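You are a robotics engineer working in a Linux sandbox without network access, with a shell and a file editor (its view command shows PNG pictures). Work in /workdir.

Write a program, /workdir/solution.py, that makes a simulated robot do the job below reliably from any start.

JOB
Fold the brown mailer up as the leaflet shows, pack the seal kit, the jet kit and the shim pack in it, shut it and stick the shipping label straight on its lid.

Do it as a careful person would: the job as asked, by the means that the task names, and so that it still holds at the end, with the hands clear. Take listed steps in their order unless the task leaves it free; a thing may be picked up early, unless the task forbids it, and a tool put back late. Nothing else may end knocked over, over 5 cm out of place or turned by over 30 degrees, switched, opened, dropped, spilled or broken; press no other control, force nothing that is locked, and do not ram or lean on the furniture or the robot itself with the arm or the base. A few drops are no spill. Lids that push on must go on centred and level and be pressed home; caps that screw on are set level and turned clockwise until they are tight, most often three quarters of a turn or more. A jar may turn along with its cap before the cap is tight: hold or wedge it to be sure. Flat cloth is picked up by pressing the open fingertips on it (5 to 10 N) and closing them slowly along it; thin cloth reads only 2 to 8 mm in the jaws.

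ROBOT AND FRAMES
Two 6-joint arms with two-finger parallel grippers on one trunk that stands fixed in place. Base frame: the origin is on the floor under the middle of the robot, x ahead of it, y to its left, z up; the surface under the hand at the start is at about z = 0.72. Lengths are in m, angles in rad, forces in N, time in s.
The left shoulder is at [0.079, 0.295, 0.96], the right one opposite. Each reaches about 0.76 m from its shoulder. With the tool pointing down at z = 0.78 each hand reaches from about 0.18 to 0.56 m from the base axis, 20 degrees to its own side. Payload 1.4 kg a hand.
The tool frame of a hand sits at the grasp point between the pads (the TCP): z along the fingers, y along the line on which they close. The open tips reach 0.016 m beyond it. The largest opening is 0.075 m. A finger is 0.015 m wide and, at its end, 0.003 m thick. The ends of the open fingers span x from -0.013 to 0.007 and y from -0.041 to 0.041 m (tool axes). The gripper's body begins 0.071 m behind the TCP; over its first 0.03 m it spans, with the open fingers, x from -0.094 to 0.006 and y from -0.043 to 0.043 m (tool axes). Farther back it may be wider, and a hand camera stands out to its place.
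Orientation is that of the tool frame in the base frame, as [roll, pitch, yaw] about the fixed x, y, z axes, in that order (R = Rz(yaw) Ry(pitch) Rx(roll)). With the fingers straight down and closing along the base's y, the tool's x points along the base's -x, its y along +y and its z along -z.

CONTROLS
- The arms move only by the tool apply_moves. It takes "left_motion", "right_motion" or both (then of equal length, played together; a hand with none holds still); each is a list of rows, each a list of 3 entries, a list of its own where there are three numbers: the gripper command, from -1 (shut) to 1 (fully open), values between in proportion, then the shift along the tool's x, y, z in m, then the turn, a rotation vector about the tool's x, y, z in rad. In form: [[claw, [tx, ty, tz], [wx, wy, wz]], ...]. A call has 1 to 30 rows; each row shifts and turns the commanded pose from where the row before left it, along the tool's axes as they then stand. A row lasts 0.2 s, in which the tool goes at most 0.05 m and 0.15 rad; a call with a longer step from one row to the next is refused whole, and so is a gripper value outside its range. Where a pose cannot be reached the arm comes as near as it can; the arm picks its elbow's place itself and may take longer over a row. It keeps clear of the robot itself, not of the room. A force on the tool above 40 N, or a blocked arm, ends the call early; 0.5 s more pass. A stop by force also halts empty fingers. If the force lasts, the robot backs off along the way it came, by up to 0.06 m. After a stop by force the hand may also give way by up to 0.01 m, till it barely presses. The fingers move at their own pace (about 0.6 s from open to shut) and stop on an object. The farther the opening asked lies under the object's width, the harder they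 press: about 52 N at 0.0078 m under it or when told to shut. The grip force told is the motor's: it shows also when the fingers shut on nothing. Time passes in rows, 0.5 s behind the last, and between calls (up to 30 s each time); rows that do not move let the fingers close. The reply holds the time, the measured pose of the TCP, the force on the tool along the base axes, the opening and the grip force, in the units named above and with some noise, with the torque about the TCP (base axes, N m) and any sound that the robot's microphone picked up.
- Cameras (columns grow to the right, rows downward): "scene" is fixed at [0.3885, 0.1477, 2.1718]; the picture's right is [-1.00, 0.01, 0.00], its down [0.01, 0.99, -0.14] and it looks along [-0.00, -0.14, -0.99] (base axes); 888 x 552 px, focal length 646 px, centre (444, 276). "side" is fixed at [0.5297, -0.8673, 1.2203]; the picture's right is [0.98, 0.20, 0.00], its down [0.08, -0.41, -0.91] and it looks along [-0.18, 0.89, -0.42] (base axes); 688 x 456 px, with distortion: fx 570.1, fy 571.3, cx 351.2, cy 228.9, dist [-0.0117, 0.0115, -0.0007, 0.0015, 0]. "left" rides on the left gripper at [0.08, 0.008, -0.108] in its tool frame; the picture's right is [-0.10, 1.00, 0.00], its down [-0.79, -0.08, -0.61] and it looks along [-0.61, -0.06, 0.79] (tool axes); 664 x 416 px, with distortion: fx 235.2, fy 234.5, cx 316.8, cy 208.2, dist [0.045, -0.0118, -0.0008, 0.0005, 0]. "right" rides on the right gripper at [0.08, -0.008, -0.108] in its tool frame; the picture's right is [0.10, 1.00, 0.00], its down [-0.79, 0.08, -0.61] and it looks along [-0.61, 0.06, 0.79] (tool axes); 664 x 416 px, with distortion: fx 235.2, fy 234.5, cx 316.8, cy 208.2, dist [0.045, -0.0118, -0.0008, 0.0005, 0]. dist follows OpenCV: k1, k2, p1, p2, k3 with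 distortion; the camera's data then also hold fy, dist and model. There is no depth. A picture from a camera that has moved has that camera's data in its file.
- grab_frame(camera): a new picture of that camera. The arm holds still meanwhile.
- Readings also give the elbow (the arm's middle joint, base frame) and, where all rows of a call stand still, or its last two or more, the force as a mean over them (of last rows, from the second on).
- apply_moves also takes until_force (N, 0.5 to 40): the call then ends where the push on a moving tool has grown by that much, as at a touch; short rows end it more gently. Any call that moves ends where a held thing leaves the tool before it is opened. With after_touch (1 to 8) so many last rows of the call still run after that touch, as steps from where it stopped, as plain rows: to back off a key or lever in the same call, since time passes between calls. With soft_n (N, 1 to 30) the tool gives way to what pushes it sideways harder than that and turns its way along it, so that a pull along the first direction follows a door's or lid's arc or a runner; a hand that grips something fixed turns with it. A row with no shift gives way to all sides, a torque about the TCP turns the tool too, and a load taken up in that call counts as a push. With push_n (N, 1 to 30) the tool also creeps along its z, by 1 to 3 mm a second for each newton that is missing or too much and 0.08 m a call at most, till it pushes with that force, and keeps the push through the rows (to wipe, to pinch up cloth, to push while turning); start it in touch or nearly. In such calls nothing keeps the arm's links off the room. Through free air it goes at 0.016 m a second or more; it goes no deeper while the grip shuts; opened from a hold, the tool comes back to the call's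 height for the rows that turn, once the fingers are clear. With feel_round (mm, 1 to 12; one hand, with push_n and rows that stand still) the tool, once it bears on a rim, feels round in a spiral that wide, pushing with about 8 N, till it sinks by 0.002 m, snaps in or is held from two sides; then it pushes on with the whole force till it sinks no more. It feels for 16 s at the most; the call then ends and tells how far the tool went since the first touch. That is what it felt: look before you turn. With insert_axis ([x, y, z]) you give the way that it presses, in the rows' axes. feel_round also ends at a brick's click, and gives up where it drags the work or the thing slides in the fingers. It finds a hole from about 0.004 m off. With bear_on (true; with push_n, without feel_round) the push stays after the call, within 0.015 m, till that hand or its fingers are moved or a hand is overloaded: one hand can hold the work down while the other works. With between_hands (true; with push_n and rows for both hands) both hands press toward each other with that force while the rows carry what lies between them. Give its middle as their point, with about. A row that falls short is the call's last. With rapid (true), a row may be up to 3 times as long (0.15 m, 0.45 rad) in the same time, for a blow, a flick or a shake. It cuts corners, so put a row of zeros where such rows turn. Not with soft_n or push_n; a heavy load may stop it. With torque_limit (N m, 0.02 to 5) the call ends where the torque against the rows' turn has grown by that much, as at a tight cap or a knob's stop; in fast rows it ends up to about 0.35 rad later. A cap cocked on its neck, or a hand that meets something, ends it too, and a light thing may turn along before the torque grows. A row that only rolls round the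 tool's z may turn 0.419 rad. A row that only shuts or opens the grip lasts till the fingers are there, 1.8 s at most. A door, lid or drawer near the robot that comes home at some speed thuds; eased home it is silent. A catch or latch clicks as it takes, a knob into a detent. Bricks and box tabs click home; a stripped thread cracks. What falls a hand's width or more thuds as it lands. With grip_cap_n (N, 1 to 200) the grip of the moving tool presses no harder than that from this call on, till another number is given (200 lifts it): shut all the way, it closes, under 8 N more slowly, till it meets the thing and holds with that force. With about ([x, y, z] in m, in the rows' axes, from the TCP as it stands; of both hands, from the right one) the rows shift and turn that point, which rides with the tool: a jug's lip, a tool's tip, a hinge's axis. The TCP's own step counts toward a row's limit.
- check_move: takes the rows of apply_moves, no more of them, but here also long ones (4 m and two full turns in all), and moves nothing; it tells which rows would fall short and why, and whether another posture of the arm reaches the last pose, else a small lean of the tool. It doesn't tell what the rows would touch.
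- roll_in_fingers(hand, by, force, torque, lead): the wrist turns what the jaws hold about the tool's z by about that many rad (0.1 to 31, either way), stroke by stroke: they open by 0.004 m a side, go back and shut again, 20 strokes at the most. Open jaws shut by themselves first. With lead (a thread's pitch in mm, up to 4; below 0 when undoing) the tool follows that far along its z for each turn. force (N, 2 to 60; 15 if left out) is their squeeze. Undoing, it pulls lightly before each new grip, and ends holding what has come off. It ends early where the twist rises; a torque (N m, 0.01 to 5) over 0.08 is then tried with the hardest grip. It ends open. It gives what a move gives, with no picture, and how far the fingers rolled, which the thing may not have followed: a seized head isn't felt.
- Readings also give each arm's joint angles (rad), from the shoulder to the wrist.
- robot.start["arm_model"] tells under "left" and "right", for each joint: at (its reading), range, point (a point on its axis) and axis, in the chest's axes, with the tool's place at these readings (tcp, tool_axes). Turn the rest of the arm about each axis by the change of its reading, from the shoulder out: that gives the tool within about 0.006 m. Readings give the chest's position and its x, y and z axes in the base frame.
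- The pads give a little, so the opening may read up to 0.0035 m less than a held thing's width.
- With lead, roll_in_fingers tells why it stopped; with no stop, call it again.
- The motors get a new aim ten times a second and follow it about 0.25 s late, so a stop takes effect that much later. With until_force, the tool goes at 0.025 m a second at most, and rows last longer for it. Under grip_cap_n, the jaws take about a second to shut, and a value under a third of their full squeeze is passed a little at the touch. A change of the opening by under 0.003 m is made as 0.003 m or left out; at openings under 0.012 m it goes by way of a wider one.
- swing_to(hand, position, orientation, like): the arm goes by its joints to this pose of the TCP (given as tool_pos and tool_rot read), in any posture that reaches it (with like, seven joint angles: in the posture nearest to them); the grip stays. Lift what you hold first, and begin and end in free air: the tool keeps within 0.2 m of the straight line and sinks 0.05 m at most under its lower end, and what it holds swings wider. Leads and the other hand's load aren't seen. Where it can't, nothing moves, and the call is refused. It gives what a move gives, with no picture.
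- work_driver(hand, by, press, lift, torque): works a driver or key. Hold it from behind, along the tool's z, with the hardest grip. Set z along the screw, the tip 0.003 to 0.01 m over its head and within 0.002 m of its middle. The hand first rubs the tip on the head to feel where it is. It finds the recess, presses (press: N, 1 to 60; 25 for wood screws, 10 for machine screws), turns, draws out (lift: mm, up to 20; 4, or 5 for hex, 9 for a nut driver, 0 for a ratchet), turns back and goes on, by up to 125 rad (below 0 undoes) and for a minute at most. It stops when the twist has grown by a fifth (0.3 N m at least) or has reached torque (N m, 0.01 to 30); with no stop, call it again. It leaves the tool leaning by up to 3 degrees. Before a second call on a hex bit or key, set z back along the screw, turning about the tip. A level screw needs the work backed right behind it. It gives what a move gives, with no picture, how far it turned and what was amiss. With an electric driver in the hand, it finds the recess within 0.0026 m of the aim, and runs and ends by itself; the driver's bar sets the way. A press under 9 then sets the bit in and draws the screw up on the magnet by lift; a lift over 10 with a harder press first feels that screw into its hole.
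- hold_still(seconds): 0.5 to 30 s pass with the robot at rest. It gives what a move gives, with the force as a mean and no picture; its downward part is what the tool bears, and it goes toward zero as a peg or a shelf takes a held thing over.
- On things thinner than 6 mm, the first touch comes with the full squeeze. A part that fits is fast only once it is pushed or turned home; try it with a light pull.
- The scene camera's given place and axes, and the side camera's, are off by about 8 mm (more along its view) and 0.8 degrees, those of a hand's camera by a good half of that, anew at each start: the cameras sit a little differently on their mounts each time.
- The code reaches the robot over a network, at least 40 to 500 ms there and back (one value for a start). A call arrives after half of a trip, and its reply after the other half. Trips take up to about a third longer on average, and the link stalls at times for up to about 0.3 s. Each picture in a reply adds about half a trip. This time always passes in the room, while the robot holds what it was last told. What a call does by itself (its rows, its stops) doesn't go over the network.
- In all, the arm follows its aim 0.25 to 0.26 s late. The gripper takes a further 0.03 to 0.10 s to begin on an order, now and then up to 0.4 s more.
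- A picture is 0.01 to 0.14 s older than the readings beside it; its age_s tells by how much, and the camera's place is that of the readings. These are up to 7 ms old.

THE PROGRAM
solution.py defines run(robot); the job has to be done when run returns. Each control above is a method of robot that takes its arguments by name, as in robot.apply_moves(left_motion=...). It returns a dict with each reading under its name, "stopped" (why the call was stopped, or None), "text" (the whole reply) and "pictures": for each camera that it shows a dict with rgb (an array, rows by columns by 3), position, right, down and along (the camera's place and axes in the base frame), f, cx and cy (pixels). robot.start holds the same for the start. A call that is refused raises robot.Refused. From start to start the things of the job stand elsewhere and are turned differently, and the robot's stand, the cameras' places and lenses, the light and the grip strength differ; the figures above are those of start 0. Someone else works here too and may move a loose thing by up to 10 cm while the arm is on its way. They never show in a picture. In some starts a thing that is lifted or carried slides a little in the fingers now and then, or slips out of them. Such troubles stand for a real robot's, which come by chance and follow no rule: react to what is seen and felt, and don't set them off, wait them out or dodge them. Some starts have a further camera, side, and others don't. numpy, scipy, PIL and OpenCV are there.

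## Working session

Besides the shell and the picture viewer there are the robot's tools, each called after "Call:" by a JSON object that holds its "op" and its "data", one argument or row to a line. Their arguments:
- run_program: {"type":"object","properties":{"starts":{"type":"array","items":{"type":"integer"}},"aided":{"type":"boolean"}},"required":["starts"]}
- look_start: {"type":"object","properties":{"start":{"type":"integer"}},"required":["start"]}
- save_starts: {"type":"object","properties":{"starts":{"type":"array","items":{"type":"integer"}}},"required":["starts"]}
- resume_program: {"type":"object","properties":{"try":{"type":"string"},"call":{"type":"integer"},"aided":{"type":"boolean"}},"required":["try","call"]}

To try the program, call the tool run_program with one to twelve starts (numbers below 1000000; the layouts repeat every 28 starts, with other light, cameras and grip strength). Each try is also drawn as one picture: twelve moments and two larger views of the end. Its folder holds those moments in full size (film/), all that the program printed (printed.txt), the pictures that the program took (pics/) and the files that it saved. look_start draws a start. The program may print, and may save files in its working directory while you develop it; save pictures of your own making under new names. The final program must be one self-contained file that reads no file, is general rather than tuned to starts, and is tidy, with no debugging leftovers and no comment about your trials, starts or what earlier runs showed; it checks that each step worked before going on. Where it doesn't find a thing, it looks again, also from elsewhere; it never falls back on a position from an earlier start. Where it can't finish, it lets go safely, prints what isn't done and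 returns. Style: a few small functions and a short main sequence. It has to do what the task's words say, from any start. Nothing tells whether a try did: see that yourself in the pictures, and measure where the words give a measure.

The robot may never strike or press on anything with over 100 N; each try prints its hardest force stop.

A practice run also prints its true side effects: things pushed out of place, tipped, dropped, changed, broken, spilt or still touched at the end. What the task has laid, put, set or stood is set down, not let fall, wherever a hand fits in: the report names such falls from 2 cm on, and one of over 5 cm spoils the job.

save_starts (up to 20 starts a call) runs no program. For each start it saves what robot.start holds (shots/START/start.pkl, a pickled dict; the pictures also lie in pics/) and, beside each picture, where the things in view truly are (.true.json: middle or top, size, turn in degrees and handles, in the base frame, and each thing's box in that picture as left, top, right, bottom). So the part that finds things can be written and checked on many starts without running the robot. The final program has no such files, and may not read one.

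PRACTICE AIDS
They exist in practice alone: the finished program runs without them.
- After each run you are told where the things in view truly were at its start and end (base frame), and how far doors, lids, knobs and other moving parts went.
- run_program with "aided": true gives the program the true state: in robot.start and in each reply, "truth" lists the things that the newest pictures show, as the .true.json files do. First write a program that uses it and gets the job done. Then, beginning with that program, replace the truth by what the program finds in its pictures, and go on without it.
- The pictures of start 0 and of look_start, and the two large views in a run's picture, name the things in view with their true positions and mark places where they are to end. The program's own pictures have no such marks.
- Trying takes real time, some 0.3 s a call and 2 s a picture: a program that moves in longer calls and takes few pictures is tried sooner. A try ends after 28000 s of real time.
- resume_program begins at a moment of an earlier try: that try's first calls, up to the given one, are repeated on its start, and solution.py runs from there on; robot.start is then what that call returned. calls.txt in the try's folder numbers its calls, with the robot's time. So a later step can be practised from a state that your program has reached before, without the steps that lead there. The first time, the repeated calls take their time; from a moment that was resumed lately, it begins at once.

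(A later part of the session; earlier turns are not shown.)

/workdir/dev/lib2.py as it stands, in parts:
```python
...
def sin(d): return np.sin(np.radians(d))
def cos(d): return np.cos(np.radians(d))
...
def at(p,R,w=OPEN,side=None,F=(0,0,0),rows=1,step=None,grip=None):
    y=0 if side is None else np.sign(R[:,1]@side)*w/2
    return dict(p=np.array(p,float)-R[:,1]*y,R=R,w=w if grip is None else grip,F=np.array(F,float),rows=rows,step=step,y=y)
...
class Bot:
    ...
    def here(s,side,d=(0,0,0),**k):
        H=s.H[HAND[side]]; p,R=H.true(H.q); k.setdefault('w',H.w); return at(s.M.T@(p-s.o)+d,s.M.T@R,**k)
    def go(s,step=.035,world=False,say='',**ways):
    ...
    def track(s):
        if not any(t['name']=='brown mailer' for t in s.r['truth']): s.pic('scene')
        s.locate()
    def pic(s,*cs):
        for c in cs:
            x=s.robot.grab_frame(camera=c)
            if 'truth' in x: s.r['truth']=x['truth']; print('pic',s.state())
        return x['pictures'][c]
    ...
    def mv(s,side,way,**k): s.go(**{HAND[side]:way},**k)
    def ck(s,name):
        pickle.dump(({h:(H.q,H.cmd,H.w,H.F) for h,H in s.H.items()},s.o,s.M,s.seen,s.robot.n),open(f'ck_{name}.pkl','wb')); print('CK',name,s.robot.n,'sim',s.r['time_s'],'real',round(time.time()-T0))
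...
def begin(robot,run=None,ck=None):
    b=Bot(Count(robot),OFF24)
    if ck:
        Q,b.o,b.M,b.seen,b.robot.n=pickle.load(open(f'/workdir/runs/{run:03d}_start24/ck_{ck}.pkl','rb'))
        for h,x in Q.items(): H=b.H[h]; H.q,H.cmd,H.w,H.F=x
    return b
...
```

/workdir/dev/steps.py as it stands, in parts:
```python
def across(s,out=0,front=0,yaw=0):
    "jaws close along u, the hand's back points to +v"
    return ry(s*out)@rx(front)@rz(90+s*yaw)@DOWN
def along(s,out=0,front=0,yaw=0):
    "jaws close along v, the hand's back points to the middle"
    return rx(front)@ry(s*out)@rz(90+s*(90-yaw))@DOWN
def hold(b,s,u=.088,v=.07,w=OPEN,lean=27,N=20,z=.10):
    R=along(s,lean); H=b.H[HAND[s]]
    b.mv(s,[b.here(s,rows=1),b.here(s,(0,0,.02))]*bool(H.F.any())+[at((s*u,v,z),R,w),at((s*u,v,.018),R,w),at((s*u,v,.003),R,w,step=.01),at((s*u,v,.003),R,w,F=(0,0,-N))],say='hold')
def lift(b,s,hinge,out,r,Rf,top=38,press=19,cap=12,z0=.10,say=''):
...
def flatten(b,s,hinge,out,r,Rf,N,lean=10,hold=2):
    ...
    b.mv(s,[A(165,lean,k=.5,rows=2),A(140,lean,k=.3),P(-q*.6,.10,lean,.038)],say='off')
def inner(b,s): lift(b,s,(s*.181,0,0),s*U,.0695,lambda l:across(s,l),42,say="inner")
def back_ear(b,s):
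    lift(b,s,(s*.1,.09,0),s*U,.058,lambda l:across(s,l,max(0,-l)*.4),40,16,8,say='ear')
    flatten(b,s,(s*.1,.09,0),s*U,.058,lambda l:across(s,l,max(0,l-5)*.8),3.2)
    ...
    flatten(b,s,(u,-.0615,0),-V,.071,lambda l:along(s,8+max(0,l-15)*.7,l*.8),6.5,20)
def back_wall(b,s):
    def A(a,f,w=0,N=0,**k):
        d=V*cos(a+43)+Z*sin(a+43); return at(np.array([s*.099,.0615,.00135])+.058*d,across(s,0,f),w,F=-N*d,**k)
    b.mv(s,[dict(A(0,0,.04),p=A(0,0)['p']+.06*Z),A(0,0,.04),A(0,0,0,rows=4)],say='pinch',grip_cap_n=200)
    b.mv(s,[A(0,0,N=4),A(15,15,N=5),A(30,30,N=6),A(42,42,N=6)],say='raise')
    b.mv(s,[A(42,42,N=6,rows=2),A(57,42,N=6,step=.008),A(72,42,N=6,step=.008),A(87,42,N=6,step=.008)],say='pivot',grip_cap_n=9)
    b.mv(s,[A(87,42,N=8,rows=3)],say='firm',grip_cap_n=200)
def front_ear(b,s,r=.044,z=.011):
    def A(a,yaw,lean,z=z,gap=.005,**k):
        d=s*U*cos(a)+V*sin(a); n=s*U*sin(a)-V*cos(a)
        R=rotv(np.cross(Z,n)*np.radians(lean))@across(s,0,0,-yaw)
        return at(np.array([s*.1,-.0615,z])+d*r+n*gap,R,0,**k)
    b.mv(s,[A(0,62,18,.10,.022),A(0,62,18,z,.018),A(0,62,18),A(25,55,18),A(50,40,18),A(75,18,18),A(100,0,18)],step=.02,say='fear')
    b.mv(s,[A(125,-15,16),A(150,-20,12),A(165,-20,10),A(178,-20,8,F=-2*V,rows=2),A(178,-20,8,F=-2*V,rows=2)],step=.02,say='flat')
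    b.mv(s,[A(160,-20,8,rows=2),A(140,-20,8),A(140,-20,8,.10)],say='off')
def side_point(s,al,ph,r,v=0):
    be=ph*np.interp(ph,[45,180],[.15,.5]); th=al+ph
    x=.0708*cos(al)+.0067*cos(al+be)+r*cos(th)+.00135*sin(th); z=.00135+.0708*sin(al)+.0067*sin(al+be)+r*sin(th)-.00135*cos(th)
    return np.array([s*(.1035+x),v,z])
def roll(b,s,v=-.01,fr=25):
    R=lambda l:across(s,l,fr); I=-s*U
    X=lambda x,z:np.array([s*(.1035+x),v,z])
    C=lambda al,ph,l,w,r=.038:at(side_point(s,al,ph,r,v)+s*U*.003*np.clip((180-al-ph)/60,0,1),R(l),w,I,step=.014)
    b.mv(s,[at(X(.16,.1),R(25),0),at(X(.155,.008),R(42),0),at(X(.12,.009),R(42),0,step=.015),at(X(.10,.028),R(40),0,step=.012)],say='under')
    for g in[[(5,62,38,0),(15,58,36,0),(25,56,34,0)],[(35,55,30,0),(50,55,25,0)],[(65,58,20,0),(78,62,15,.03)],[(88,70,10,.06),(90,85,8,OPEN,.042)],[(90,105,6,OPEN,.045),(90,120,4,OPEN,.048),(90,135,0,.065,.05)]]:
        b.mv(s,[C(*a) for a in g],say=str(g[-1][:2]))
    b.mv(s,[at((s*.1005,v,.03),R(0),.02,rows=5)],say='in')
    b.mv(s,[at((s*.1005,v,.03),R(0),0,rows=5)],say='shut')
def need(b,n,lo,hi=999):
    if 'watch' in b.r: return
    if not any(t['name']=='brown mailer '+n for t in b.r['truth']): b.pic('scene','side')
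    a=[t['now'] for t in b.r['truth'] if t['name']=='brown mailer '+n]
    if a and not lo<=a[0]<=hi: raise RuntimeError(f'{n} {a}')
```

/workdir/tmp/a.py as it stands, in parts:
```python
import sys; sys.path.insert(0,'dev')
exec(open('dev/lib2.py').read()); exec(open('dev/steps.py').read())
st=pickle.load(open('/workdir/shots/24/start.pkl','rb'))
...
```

Call:
{"op": "run_program", "data": {
  "starts": [24],
  "aided": true
}}

```text
start 24: the program crashed; ended at 40 s after 26 calls; force stops 0; side effects: post box is still touched; post box back is still touched; picture: runs/030_start24/film.png
truly, at the start (base frame, m): brown mailer middle [0.377, -0.019, 0.721], turned -99.0 degrees; seal kit middle [0.435, 0.419, 0.74], turned -98.0 degrees; brown mailer inside top [0.381, -0.02, 0.723], turned -99.0 degrees; jet kit middle [0.593, 0.397, 0.74], turned -98.0 degrees; shim pack middle [0.514, 0.408, 0.74], turned -98.0 degrees; shipping label middle [0.529, -0.328, 0.795], turned -68.0 degrees; label feeder middle [0.564, -0.314, 0.757], turned -68.0 degrees; brown mailer right inner wall middle [0.344, -0.233, 0.721], turned to 0.0 degrees (shut 90.0, open 0.0); brown mailer right wall top middle [0.35, -0.195, 0.721], turned to 0.0 degrees (shut 90.0, open 0.0); brown mailer right outer wall middle [0.356, -0.157, 0.721], turned to 0.0 degrees (shut 90.0, open 0.0); brown mailer right back ear middle [0.452, -0.16, 0.721], turned to 0.0 degrees (shut 90.0, open 0.0); brown mailer right lid wing middle [0.55, -0.166, 0.721], turned to 0.0 degrees (shut 90.0, open 0.0); brown mailer right front ear middle [0.263, -0.131, 0.721], turned to -0.0 degrees (shut 90.0, open 0.0); parts order board middle [0.512, 0.398, 0.734], turned 172.0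 degrees; brown mailer left inner wall middle [0.41, 0.194, 0.721], turned to 0.0 degrees (shut 90.0, open 0.0)
truly, at the end (base frame, m): brown mailer middle [0.396, -0.017, 0.722], turned -108.0 degrees; seal kit middle [0.435, 0.419, 0.74], turned -98.0 degrees; brown mailer inside top [0.4, -0.018, 0.723], turned -108.0 degrees; jet kit middle [0.593, 0.397, 0.74], turned -98.0 degrees; shim pack middle [0.514, 0.408, 0.74], turned -98.0 degrees; shipping label middle [0.529, -0.328, 0.795], turned -68.0 degrees; brown mailer right back ear middle [0.449, -0.167, 0.722], turned to 1.3 degrees (shut 90.0, open 0.0); brown mailer right outer wall middle [0.354, -0.149, 0.722], turned to 0.6 degrees (shut 90.0, open 0.0); brown mailer back wall middle [0.489, -0.046, 0.721], turned to -0.0 degrees (shut 90.0, open 0.0); brown mailer left front ear middle [0.363, 0.128, 0.752], turned to -1.4 degrees (shut 90.0, open 0.0); brown mailer right wall top middle [0.342, -0.186, 0.722], turned to 0.0 degrees (shut 90.0, open 0.0); brown mailer front wall middle [0.324, 0.006, 0.754], turned to 65.9 degrees (shut 90.0, open 0.0); brown mailer right lid wing middle [0.544, -0.188, 0.722], turned to 1.3 degrees (shut 90.0, open 0.0); brown mailer left outer wall middle [0.439, 0.116, 0.722], turned to 0.5 degrees (shut 90.0, open 0.0); brown mailer right inner wall middle [0.331, -0.223, 0.723], turned to 0.0 degrees (shut 90.0, open 0.0); brown mailer lid middle [0.58, -0.075, 0.722], turned to 0.0 degrees (shut 90.0, open 0.0)
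truly, parts that move: brown mailer right inner wall turns from 90 (shut) to 0 (open) degrees: 0 at the start, 0 to 0 on the way, 0 at the end; brown mailer right wall top turns from 90 (shut) to 0 (open) degrees: 0 at the start, 0 to 0 on the way, 0 at the end; brown mailer right outer wall turns from 90 (shut) to 0 (open) degrees: 0 at the start, 0 to 0.6 on the way, 0.6 at the end; brown mailer right back ear turns from 90 (shut) to 0 (open) degrees: 0 at the start, 0 to 1.3 on the way, 1.3 at the end; brown mailer right lid wing turns from 90 (shut) to 0 (open) degrees: 0 at the start, 0 to 1.3 on the way, 1.3 at the end; brown mailer right front ear turns from 90 (shut) to 0 (open) degrees: -0 at the start, -12.6 to -0 on the way, -0.5 at the end; brown mailer left inner wall turns from 90 (shut) to 0 (open) degrees: 0 at the start, 0 to 0 on the way, -0 at the end; brown mailer back wall turns from 90 (shut) to 0 (open) degrees: -0 at the start, -0 to -0 on the way, -0 at the end
hold r 92,66,-1 e 4,-4,-4 F -0,3,17 w75 M0,0,2/0/0
front press l -39,-96,-0 e 1,-1,-2 F 0,-1,18 w75 M-0,1,1/0/0
shut l -39,-98,-1 e 1,-3,-2 F -1,-2,20 w74 M-0,1,1/0/0
turn l -43,-89,23 e -3,-2,-3 F 0,-3,15 w66 M-0,1,1/0/0 F=39
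off l -41,-108,62 e -1,-1,-2 F -0,0,0 w75 M-0,1,2/0/0 F=15
shovel l -47,-31,63 e -7,18,9 F -5,-9,1 w38 M-5,18,2/-8/0 F=79
flat l -42,-1,51 e -2,12,6 F 0,-2,4 w38 M-5,19,1/-9/0 F=113
flat l -39,6,28 e 1,0,19 F -4,-7,21 w38 M-5,19,1/-9/0 F=141 lfe=-12 rfe=-12
off l -43,-14,104 e -3,-0,-1 F -1,0,-2 w38 M-5,19,1/-9/0 F=75 lfe=-0 rfe=-0
CK a 18 sim 26.3 real 86
fear l -99,-17,12 e -2,0,1 F -1,-7,2 w0 M0,0,2/0/0
flat l -58,-63,11 e -2,-8,0 F 1,4,1 w0 M0,-1,1/0/0 F=66
off l -71,-31,96 e -1,-1,-4 F 0,-1,-2 w0 M0,-1,2/0/0
CK b 26 sim 40.1 real 130
Traceback (most recent call last):
  File "solution.py", line 222, in run
    back_ear(b,-1); b.ck('c'); inner(b,-1); b.pic('side'); b.track(); b.ck('d')
    ~~~~~~~~^^^^^^
  File "solution.py", line 179, in back_ear
    lift(b,s,(s*.1,.09,0),s*U,.058,lambda l:across(s,l,max(0,-l)*.4),40,16,8,say='ear')
    ~~~~^^^^^^^^^^^^^^^^^^^^^^^^^^^^^^^^^^^^^^^^^^^^^^^^^^^^^^^^^^^^^^^^^^^^^^^^^^^^^^^
  File "solution.py", line 164, in lift
    b.mv(s,way+[C(OPEN,F=-1.1*press*Z-2*out*(r>.065),rows=2)],say=say+' press')
    ~~~~^^^^^^^^^^^^^^^^^^^^^^^^^^^^^^^^^^^^^^^^^^^^^^^^^^^^^^^^^^^^^^^^^^^^^^^
  File "solution.py", line 133, in mv
    def mv(s,side,way,**k): s.go(**{HAND[side]:way},**k)
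                            ~~~~^^^^^^^^^^^^^^^^^^^^^^^^
  File "solution.py", line 87, in go
    plans={h:s.H[h].plan([w if world else s.W(w) for w in way],step) for h,way in ways.items()}
             ~~~~~~~~~~~^^^^^^^^^^^^^^^^^^^^^^^^^^^^^^^^^^^^^^^^^^^^
  File "solution.py", line 58, in plan
    if e>1e-3: raise RuntimeError(f'{s.name} cannot reach {p+(p1-p)*i/n} {e} {q}')
               ^^^^^^^^^^^^^^^^^^^^^^^^^^^^^^^^^^^^^^^^^^^^^^^^^^^^^^^^^^^^^^^^^^^
RuntimeError: left cannot reach [0.4887 0.0727 0.8229] 0.011196074543946076 [ 0.4518  1.3851  0.1423  1.5059  1.4482 -0.0456]
```

```bash
cd /workdir
dev/mk <<'E'
def run(robot):
    b=begin(robot,19,'b')
    b.mv(1,[b.here(1,rows=3),b.here(1,(0,0,.05)),at((.16,.06,.10),across(1,6))])
    hold(b,-1,.06,.06,lean=20)
    back_ear(b,1); need(b,'right back ear',60); b.ck('c')
    hold(b,-1,.05,0,.06,lean=20,z=.02); b.ck('d')
    back_wall(b,1); b.pic('side'); need(b,'back wall',75); b.ck('e')
    b.mv(-1,[b.here(-1,rows=3),b.here(-1,(0,0,.1)),at((-.16,-.02,.12),along(-1,20,15),0)],say='away')
    roll(b,-1); b.pic('left','side'); b.ck('f')
E
```

```text
turn arm-arm (-52, 6, 9, 8) of 9
off arm-arm (-52, 0, 9, 8) of 11
away arm-arm (15, 5, 5, 8) of 10
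mock time 62 calls 24
```

```bash
cd /workdir; python3 - <<'E'
s=open('dev/steps.py').read()
s=s.replace("""def back_ear(b,s):
    lift(""","""def ear_lift(b,s):
    lift(""").replace("""say='ear')
    flatten(""","""say='ear')
def ear_flat(b,s):
    flatten(""")
open('dev/steps.py','w').write(s)
E
dev/mk <<'E'
def run(robot):
    b=begin(robot,19,'b')
    b.go(right=[b.here(1,rows=3),b.here(1,(0,0,.05)),at((.14,.06,.10),across(1,6))],left=[at((-.16,0,.12),along(-1,20))])
    ear_lift(b,1); hold(b,-1,.06,.06,lean=22)
    ear_flat(b,1); need(b,'right back ear',60); b.ck('c')
    hold(b,-1,.05,0,.06,lean=20,z=.02); b.ck('d')
    back_wall(b,1); b.pic('side'); need(b,'back wall',75); b.ck('e')
    b.mv(-1,[b.here(-1,rows=3),b.here(-1,(-.02,0,.09)),at((-.16,-.02,.12),along(-1,20,15),0)],say='away')
    roll(b,-1); b.pic('left','side'); b.ck('f')
E
```

```text
mock time 60 calls 24
```

Call:
{"op": "resume_program", "data": {
  "try": "019_start24",
  "call": 18,
  "aided": true
}}

```text
start 24: the program crashed; ended at 73 s after 31 calls; force stops 0; side effects: post box is still touched; post box right back ear is still touched; picture: runs/031_start24/film.png
truly, at the start (base frame, m): brown mailer middle [0.377, -0.019, 0.721], turned -99.0 degrees; seal kit middle [0.435, 0.419, 0.74], turned -98.0 degrees; brown mailer inside top [0.381, -0.02, 0.723], turned -99.0 degrees; jet kit middle [0.593, 0.397, 0.74], turned -98.0 degrees; shim pack middle [0.514, 0.408, 0.74], turned -98.0 degrees; shipping label middle [0.529, -0.328, 0.795], turned -68.0 degrees; label feeder middle [0.564, -0.314, 0.757], turned -68.0 degrees; brown mailer right inner wall middle [0.344, -0.233, 0.721], turned to 0.0 degrees (shut 90.0, open 0.0); brown mailer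 right wall top middle [0.35, -0.195, 0.721], turned to 0.0 degrees (shut 90.0, open 0.0); brown mailer right outer wall middle [0.356, -0.157, 0.721], turned to 0.0 degrees (shut 90.0, open 0.0); brown mailer right back ear middle [0.452, -0.16, 0.721], turned to 0.0 degrees (shut 90.0, open 0.0); brown mailer right lid wing middle [0.55, -0.166, 0.721], turned to 0.0 degrees (shut 90.0, open 0.0); brown mailer right front ear middle [0.263, -0.131, 0.721], turned to -0.0 degrees (shut 90.0, open 0.0); parts order board middle [0.512, 0.398, 0.734], turned 172.0 degrees; brown mailer left inner wall middle [0.41, 0.194, 0.721], turned to 0.0 degrees (shut 90.0, open 0.0)
truly, at the end (base frame, m): brown mailer middle [0.376, -0.018, 0.721], turned -99.0 degrees; seal kit middle [0.435, 0.419, 0.74], turned -98.0 degrees; brown mailer inside top [0.38, -0.018, 0.723], turned -99.0 degrees; jet kit middle [0.593, 0.397, 0.74], turned -98.0 degrees; shim pack middle [0.514, 0.408, 0.74], turned -98.0 degrees; shipping label middle [0.529, -0.328, 0.795], turned -68.0 degrees; brown mailer right back ear middle [0.428, -0.127, 0.765], turned to 91.1 degrees (shut 90.0, open 0.0); brown mailer left outer wall middle [0.398, 0.119, 0.722], turned to 0.0 degrees (shut 90.0, open 0.0); brown mailer left back ear middle [0.462, 0.077, 0.764], turned to 74.5 degrees (shut 90.0, open 0.0); brown mailer right outer wall middle [0.354, -0.155, 0.722], turned to 0.0 degrees (shut 90.0, open 0.0); brown mailer back wall middle [0.463, -0.032, 0.745], turned to 41.3 degrees (shut 90.0, open 0.0); brown mailer right lid wing middle [0.515, -0.16, 0.808], turned to 0.1 degrees (shut 90.0, open 0.0); brown mailer front wall middle [0.28, -0.002, 0.722], turned to 0.0 degrees (shut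 90.0, open 0.0); brown mailer left front ear middle [0.302, 0.123, 0.722], turned to 0.0 degrees (shut 90.0, open 0.0); brown mailer left wall top middle [0.404, 0.158, 0.722], turned to 2.0 degrees (shut 90.0, open 0.0); brown mailer right wall top middle [0.348, -0.193, 0.722], turned to -0.0 degrees (shut 90.0, open 0.0)
truly, parts that move: brown mailer right inner wall turns from 90 (shut) to 0 (open) degrees: 0 at the start, 0 to 0 on the way, -0 at the end; brown mailer right wall top turns from 90 (shut) to 0 (open) degrees: 0 at the start, 0 to 0 on the way, -0 at the end; brown mailer right outer wall turns from 90 (shut) to 0 (open) degrees: 0 at the start, 0 to 0 on the way, 0 at the end; brown mailer right back ear turns from 90 (shut) to 0 (open) degrees: 0 at the start, 0 to 172 on the way, 91.1 at the end; brown mailer right lid wing turns from 90 (shut) to 0 (open) degrees: 0 at the start, 0 to 0.1 on the way, 0.1 at the end; brown mailer right front ear turns from 90 (shut) to 0 (open) degrees: -0 at the start, -0 to -0 on the way, -0 at the end; brown mailer left inner wall turns from 90 (shut) to 0 (open) degrees: 0 at the start, 0 to 30.9 on the way, 30.8 at the end; brown mailer back wall turns from 90 (shut) to 0 (open) degrees: -0 at the start, -0 to 41.4 on the way, 41.3 at the end
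ear press r 129,87,-4 e 0,-3,-5 F 0,2,13 w75 M1,0,2/0/0
shut r 128,87,-5 e 4,-3,-6 F 1,1,15 w73 M1,0,2/0/0
turn r 110,86,15 e -7,-4,-9 F -4,4,11 w45 M-1,-0,2/1/0 rbe=12
off r 132,88,61 e -0,-2,-2 F -2,4,-0 w74 M-1,-0,2/1/0
hold l -62,56,0 e -2,-4,-3 F -3,-5,19 w75 M-1,-0,2/1/0
shovel r 74,91,48 e -12,1,6 F 2,-1,-0 w39 M-1,-0,2/1/0 rbe=105
flat r 51,91,34 e -8,1,1 F -0,4,-1 w39 M-1,-0,2/1/0 rbe=138
flat r 44,88,8 e -1,-2,1 F 1,-1,5 w38 M-1,-0,1/1/0 rbe=172
off r 58,87,100 e -1,-3,-4 F 1,-1,-2 w39 M-1,-0,2/1/0 rbe=93
CK c 38 sim 60.7 real 93
hold l -53,-4,1 e -3,-4,-2 F 0,-3,19 w60 M-1,-0,1/1/0
CK d 40 sim 63.5 real 101
pinch r 102,104,45 e 3,-0,4 F 0,0,2 w2 M-1,-0,1/1/0 rbe=91
raise r 100,67,64 e 1,0,5 F -0,1,13 w2 M-1,-0,1/1/0 B=36
pivot r 99,59,66 e 0,34,20 F -0,6,2 w3 M-1,-1,1/0/0 B=41
firm r 99,58,66 e 0,34,20 F 0,5,3 w2 M-1,-1,1/0/0
pic M-1,-1,1/0/0
Traceback (most recent call last):
  File "solution.py", line 224, in run
    back_wall(b,1); b.pic('side'); need(b,'back wall',75); b.ck('e')
                                   ~~~~^^^^^^^^^^^^^^^^^^
  File "solution.py", line 217, in need
    if a and not lo<=a[0]<=hi: raise RuntimeError(f'{n} {a}')
                               ^^^^^^^^^^^^^^^^^^^^^^^^^^^^^^
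RuntimeError: back wall [41.3]
```

```bash
cd /workdir
python3 - <<'E'
s=open('dev/steps.py').read()
a=s.index('def back_wall('); e=s.index('def front_ear(')
s=s[:a]+'''def back_wall(b,s):
    def A(a,f,w=0,N=0,T=0,**k):
        d=V*cos(a+43)+Z*sin(a+43); t=Z*cos(a+43)-V*sin(a+43)
        return at(np.array([s*.099,.0615,.00135])+.058*d,across(s,0,f),w,F=-N*d+T*t,**k)
    b.mv(s,[dict(A(0,0,.04),p=A(0,0)['p']+.06*Z),A(0,0,.04),A(0,0,0,rows=4)],say='pinch',grip_cap_n=200)
    b.mv(s,[A(0,0,N=3),A(15,15,N=4,T=2),A(30,30,N=4,T=2),A(42,42,N=4,T=2)],say='raise')
    b.mv(s,[A(42,42,N=4,T=6,rows=2),A(57,42,N=4,T=7,step=.008),A(72,42,N=4,T=7,step=.008)],say='pivot',grip_cap_n=8)
    b.mv(s,[A(92,42,N=4,T=9,step=.008),A(92,42,N=4,T=9,rows=2)],say='pivot',grip_cap_n=8)
    b.mv(s,[A(92,42,N=4,T=9,rows=3)],say='firm',grip_cap_n=200)
    b.mv(s,[A(87,37,N=6,T=2,rows=3)],say='ease')
'''+s[e:]
open('dev/steps.py','w').write(s)
E
dev/mk <<'E'
def run(robot):
    b=begin(robot,31,'d')
    back_wall(b,1); b.pic('side'); need(b,'back wall',75); b.ck('e')
    b.mv(-1,[b.here(-1,rows=3),b.here(-1,(-.02,0,.09)),at((-.16,-.02,.12),along(-1,20,15),0)],say='away')
    roll(b,-1); b.pic('left','side'); b.ck('f')
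E
```

```text
pivot slab (26, 2, 7) of 5
firm slab (26, 0, 7) of 3
mock time 34 calls 15
```

Call:
{"op": "resume_program", "data": {
  "try": "031_start24",
  "call": 40,
  "aided": true
}}

```text
start 24: the program ran to its end; ended at 97 s after 33 calls; force stops 0; side effects: post box right back ear is still touched; post box left side is still touched; post box left inner is still touched; picture: runs/032_start24/film.png
truly, at the start (base frame, m): brown mailer middle [0.377, -0.019, 0.721], turned -99.0 degrees; seal kit middle [0.435, 0.419, 0.74], turned -98.0 degrees; brown mailer inside top [0.381, -0.02, 0.723], turned -99.0 degrees; jet kit middle [0.593, 0.397, 0.74], turned -98.0 degrees; shim pack middle [0.514, 0.408, 0.74], turned -98.0 degrees; shipping label middle [0.529, -0.328, 0.795], turned -68.0 degrees; label feeder middle [0.564, -0.314, 0.757], turned -68.0 degrees; brown mailer right inner wall middle [0.344, -0.233, 0.721], turned to 0.0 degrees (shut 90.0, open 0.0); brown mailer right wall top middle [0.35, -0.195, 0.721], turned to 0.0 degrees (shut 90.0, open 0.0); brown mailer right outer wall middle [0.356, -0.157, 0.721], turned to 0.0 degrees (shut 90.0, open 0.0); brown mailer right back ear middle [0.452, -0.16, 0.721], turned to 0.0 degrees (shut 90.0, open 0.0); brown mailer right lid wing middle [0.55, -0.166, 0.721], turned to 0.0 degrees (shut 90.0, open 0.0); brown mailer right front ear middle [0.263, -0.131, 0.721], turned to -0.0 degrees (shut 90.0, open 0.0); parts order board middle [0.512, 0.398, 0.734], turned 172.0 degrees; brown mailer left inner wall middle [0.41, 0.194, 0.721], turned to 0.0 degrees (shut 90.0, open 0.0)
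truly, at the end (base frame, m): brown mailer middle [0.378, -0.023, 0.722], turned -97.0 degrees; seal kit middle [0.435, 0.419, 0.74], turned -98.0 degrees; brown mailer inside top [0.382, -0.023, 0.724], turned -97.0 degrees; jet kit middle [0.593, 0.397, 0.74], turned -98.0 degrees; shim pack middle [0.514, 0.408, 0.74], turned -98.0 degrees; shipping label middle [0.529, -0.328, 0.795], turned -68.0 degrees; brown mailer left wall top middle [0.391, 0.079, 0.796], turned to 28.5 degrees (shut 90.0, open 0.0); brown mailer left inner wall middle [0.388, 0.057, 0.77], turned to 117.0 degrees (shut 90.0, open 0.0); brown mailer left outer wall middle [0.391, 0.08, 0.757], turned to 89.7 degrees (shut 90.0, open 0.0); brown mailer right back ear middle [0.409, -0.126, 0.762], turned to 91.6 degrees (shut 90.0, open 0.0); brown mailer left back ear middle [0.433, 0.072, 0.761], turned to 89.5 degrees (shut 90.0, open 0.0); brown mailer right outer wall middle [0.361, -0.161, 0.723], turned to 0.4 degrees (shut 90.0, open 0.0); brown mailer right wall top middle [0.356, -0.199, 0.724], turned to 0.0 degrees (shut 90.0, open 0.0); brown mailer right lid wing middle [0.456, -0.151, 0.85], turned to 0.1 degrees (shut 90.0, open 0.0); brown mailer left lid wing middle [0.485, 0.084, 0.849], turned to 0.0 degrees (shut 90.0, open 0.0); brown mailer back wall middle [0.448, -0.031, 0.757], turned to 76.3 degrees (shut 90.0, open 0.0)
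truly, parts that move: brown mailer right inner wall turns from 90 (shut) to 0 (open) degrees: 0 at the start, 0 to 0 on the way, -0 at the end; brown mailer right wall top turns from 90 (shut) to 0 (open) degrees: 0 at the start, 0 to 0 on the way, 0 at the end; brown mailer right outer wall turns from 90 (shut) to 0 (open) degrees: 0 at the start, 0 to 0.6 on the way, 0.4 at the end; brown mailer right back ear turns from 90 (shut) to 0 (open) degrees: 0 at the start, 0 to 172 on the way, 91.6 at the end; brown mailer right lid wing turns from 90 (shut) to 0 (open) degrees: 0 at the start, 0 to 0.1 on the way, 0.1 at the end; brown mailer right front ear turns from 90 (shut) to 0 (open) degrees: -0 at the start, -0 to 0.5 on the way, 0.5 at the end; brown mailer left inner wall turns from 90 (shut) to 0 (open) degrees: 0 at the start, 0 to 118.3 on the way, 117 at the end; brown mailer back wall turns from 90 (shut) to 0 (open) degrees: -0 at the start, -0 to 79.7 on the way, 76.3 at the end
pinch r 102,104,45 e 3,-0,4 F -0,0,2 w2 M-1,-0,1/1/0 rbe=91
raise r 100,63,65 e 1,-3,5 F -1,2,9 w2 M-1,-0,1/1/0 B=39
pivot r 99,45,62 e 0,8,8 F -0,8,9 w3 M-1,-0,1/1/0 B=51
pivot r 102,11,38 e 3,-9,-5 F 1,2,8 w3 M-1,-0,1/1/0 rbe=90 B=75
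firm r 103,8,34 e 4,-13,-8 F -0,1,8 w2 M-1,-0,1/1/0 B=80
ease r 104,15,39 e 5,-9,-6 F 1,0,3 w2 M-1,-0,1/1/0 B=76
pic M-1,-0,1/1/0
CK e 53 sim 76.0 real 155
away l -157,-21,119 e 3,-1,-1 F 1,3,-0 w0 M-1,-0,2/1/0
under l -206,-8,27 e -3,2,-1 F -2,1,-1 w0 M-1,1,1/1/0 liw=47 lwt=8 low=3
(25, 56) l -188,-15,66 e -5,-5,-6 F -2,1,-3 w0 M1,-3,2/3/1 rbe=92 low=18
(50, 55) l -153,-12,93 e -6,-2,-5 F -2,-1,1 w0 M2,-3,2/3/1 liw=54 lwt=11 low=38
(78, 62) l -109,-8,101 e -3,2,2 F -1,-1,0 w30 M4,-2,1/3/0 liw=56 low=71 lbe=83
(90, 85) l -94,-6,84 e 3,4,6 F -2,-2,3 w75 M4,-2,1/3/0 lwt=14 liw=64 low=90 lbe=90
(90, 135) l -87,-4,50 e 8,6,8 F -0,-1,2 w65 M4,-2,1/3/0 liw=113
in l -89,2,50 e 11,12,20 F -0,-1,11 w28 M3,0,2/2/0 lwt=23 liw=118
shut l -89,3,50 e 11,13,20 F 0,-1,11 w26 M3,1,2/2/0 lwt=28 liw=116
pic M3,1,2/2/0
pic M3,1,2/2/0
CK f 73 sim 96.4 real 245
```

```bash
cd /workdir
python3 - <<'E'
s=open('dev/steps.py').read()
a=s.index('def back_wall('); e=s.index('def front_ear(')
s=s[:a]+'''def ear_grip(s,a,f,w=0,N=0,**k):
    d=V*cos(a+45)+Z*sin(a+45)
    return at(np.array([s*.099,.0615,.00135])+.054*d,across(s,0,f),w,F=-N*Z,**k)
def take_ear(b,s,a,f):
    g=ear_grip(s,a,f,.045)
    b.mv(s,[dict(ear_grip(s,a,f+8,.045),p=g['p']+.05*Z-.01*V),g,ear_grip(s,a,f,0,rows=4)],say='pinch',grip_cap_n=200)
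def turn_wall(b,s,a0,a1,f):
    b.mv(s,[ear_grip(s,a,f+a-a0+4*min(1,(a-a0)/10),N=4) for a in np.linspace(a0,a1,6)],say='raise')
def leave_ear(b,s):
    b.mv(s,[b.here(s,w=.03,rows=3),b.here(s,(s*.01,-.03,.05),w=.03)],say='leave')
'''+s[e:]
s=s.replace("be=ph*np.interp(ph,[45,180],[.15,.5])","be=np.interp(ph,[0,55,140,180],[0,14,95,90])")
s=s.replace("at(X(.12,.009),R(42),0,step=.015),at(X(.10,.028),R(40),0,step=.012)]","at(X(.135,.007),R(42),0,step=.015),at(X(.118,.018),R(42),0,step=.01,F=1.5*Z+2*I),at(X(.10,.03),R(40),0,step=.012,F=2*Z+2*I)]")
s=s.replace("[(5,62,38,0),(15,58,36,0),(25,56,34,0)],[(35,55,30,0),(50,55,25,0)],[(65,58,20,0),(78,62,15,.03)],[(88,70,10,.06),(90,85,8,OPEN,.042)]","[(15,52,36,0),(25,50,34,0)],[(35,50,30,0),(50,50,25,0)],[(65,52,20,0),(78,56,15,.03)],[(88,64,10,.06,.04),(90,85,8,OPEN,.044)]")
s=s.replace("R(l),w,I,step=.014)","R(l),w,I,step=.014,F=3*(Z*cos(al+ph)+I*sin(al+ph)))")
s=s.replace('across(s,l),42,say="inner")','across(s,l),38,say="inner")')
open('dev/steps.py','w').write(s)
E
dev/mk <<'E'
def run(robot):
    b=begin(robot,31,'c')
    hold(b,-1,.088,.05,z=.02)
    b.mv(1,[b.here(1,w=OPEN,rows=3)])
    inner(b,1); b.track(); b.ck('d')
    b.mv(-1,[b.here(-1,rows=3),b.here(-1,(0,0,.09)),at((-.13,.03,.12),across(-1,0,15),.045)],say='away')
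    b.mv(1,[b.here(1,(0,0,.05))])
    take_ear(b,1,0,0); turn_wall(b,1,0,48,0); b.track()
    take_ear(b,-1,48,4); leave_ear(b,1); turn_wall(b,-1,48,90,4); b.pic('side'); b.track(); need(b,'back wall',84); b.ck('e')
    roll(b,1); b.pic('right','side'); b.ck('f')
E
```

```text
under slab (30, 6, 7) of 15
mock time 53 calls 21
```

```bash
cd /workdir; ls; ls dev tmp runs | head -100
```

```text
dev
pics
runs
shots
solution.py
start0
tmp
dev:
base0.py
lib1.py
lib2.py
main.py
mk
mock.py
steps.py

runs:
003_start14
004_start14
005_start24
006_start24
007_start24
008_start24
009_start24
010_start24
011_start24
012_start24
013_start24
014_start24
015_start24
016_start24
017_start24
018_start24
019_start24
020_start24
021_start24
022_start24
023_start24
024_start24
025_start24
026_start24
027_start24
028_start24
029_start24
030_start24
031_start24
032_start24

tmp:
a.png
a.py
body.py
cal.py
caps.npy
col.py
col2.py
col3.out
col3.py
col4.py
kin.py
m0.png
m1.png
mont.py
pnp.pkl
pnp.py
stiff.py
tile.py
util.py
```

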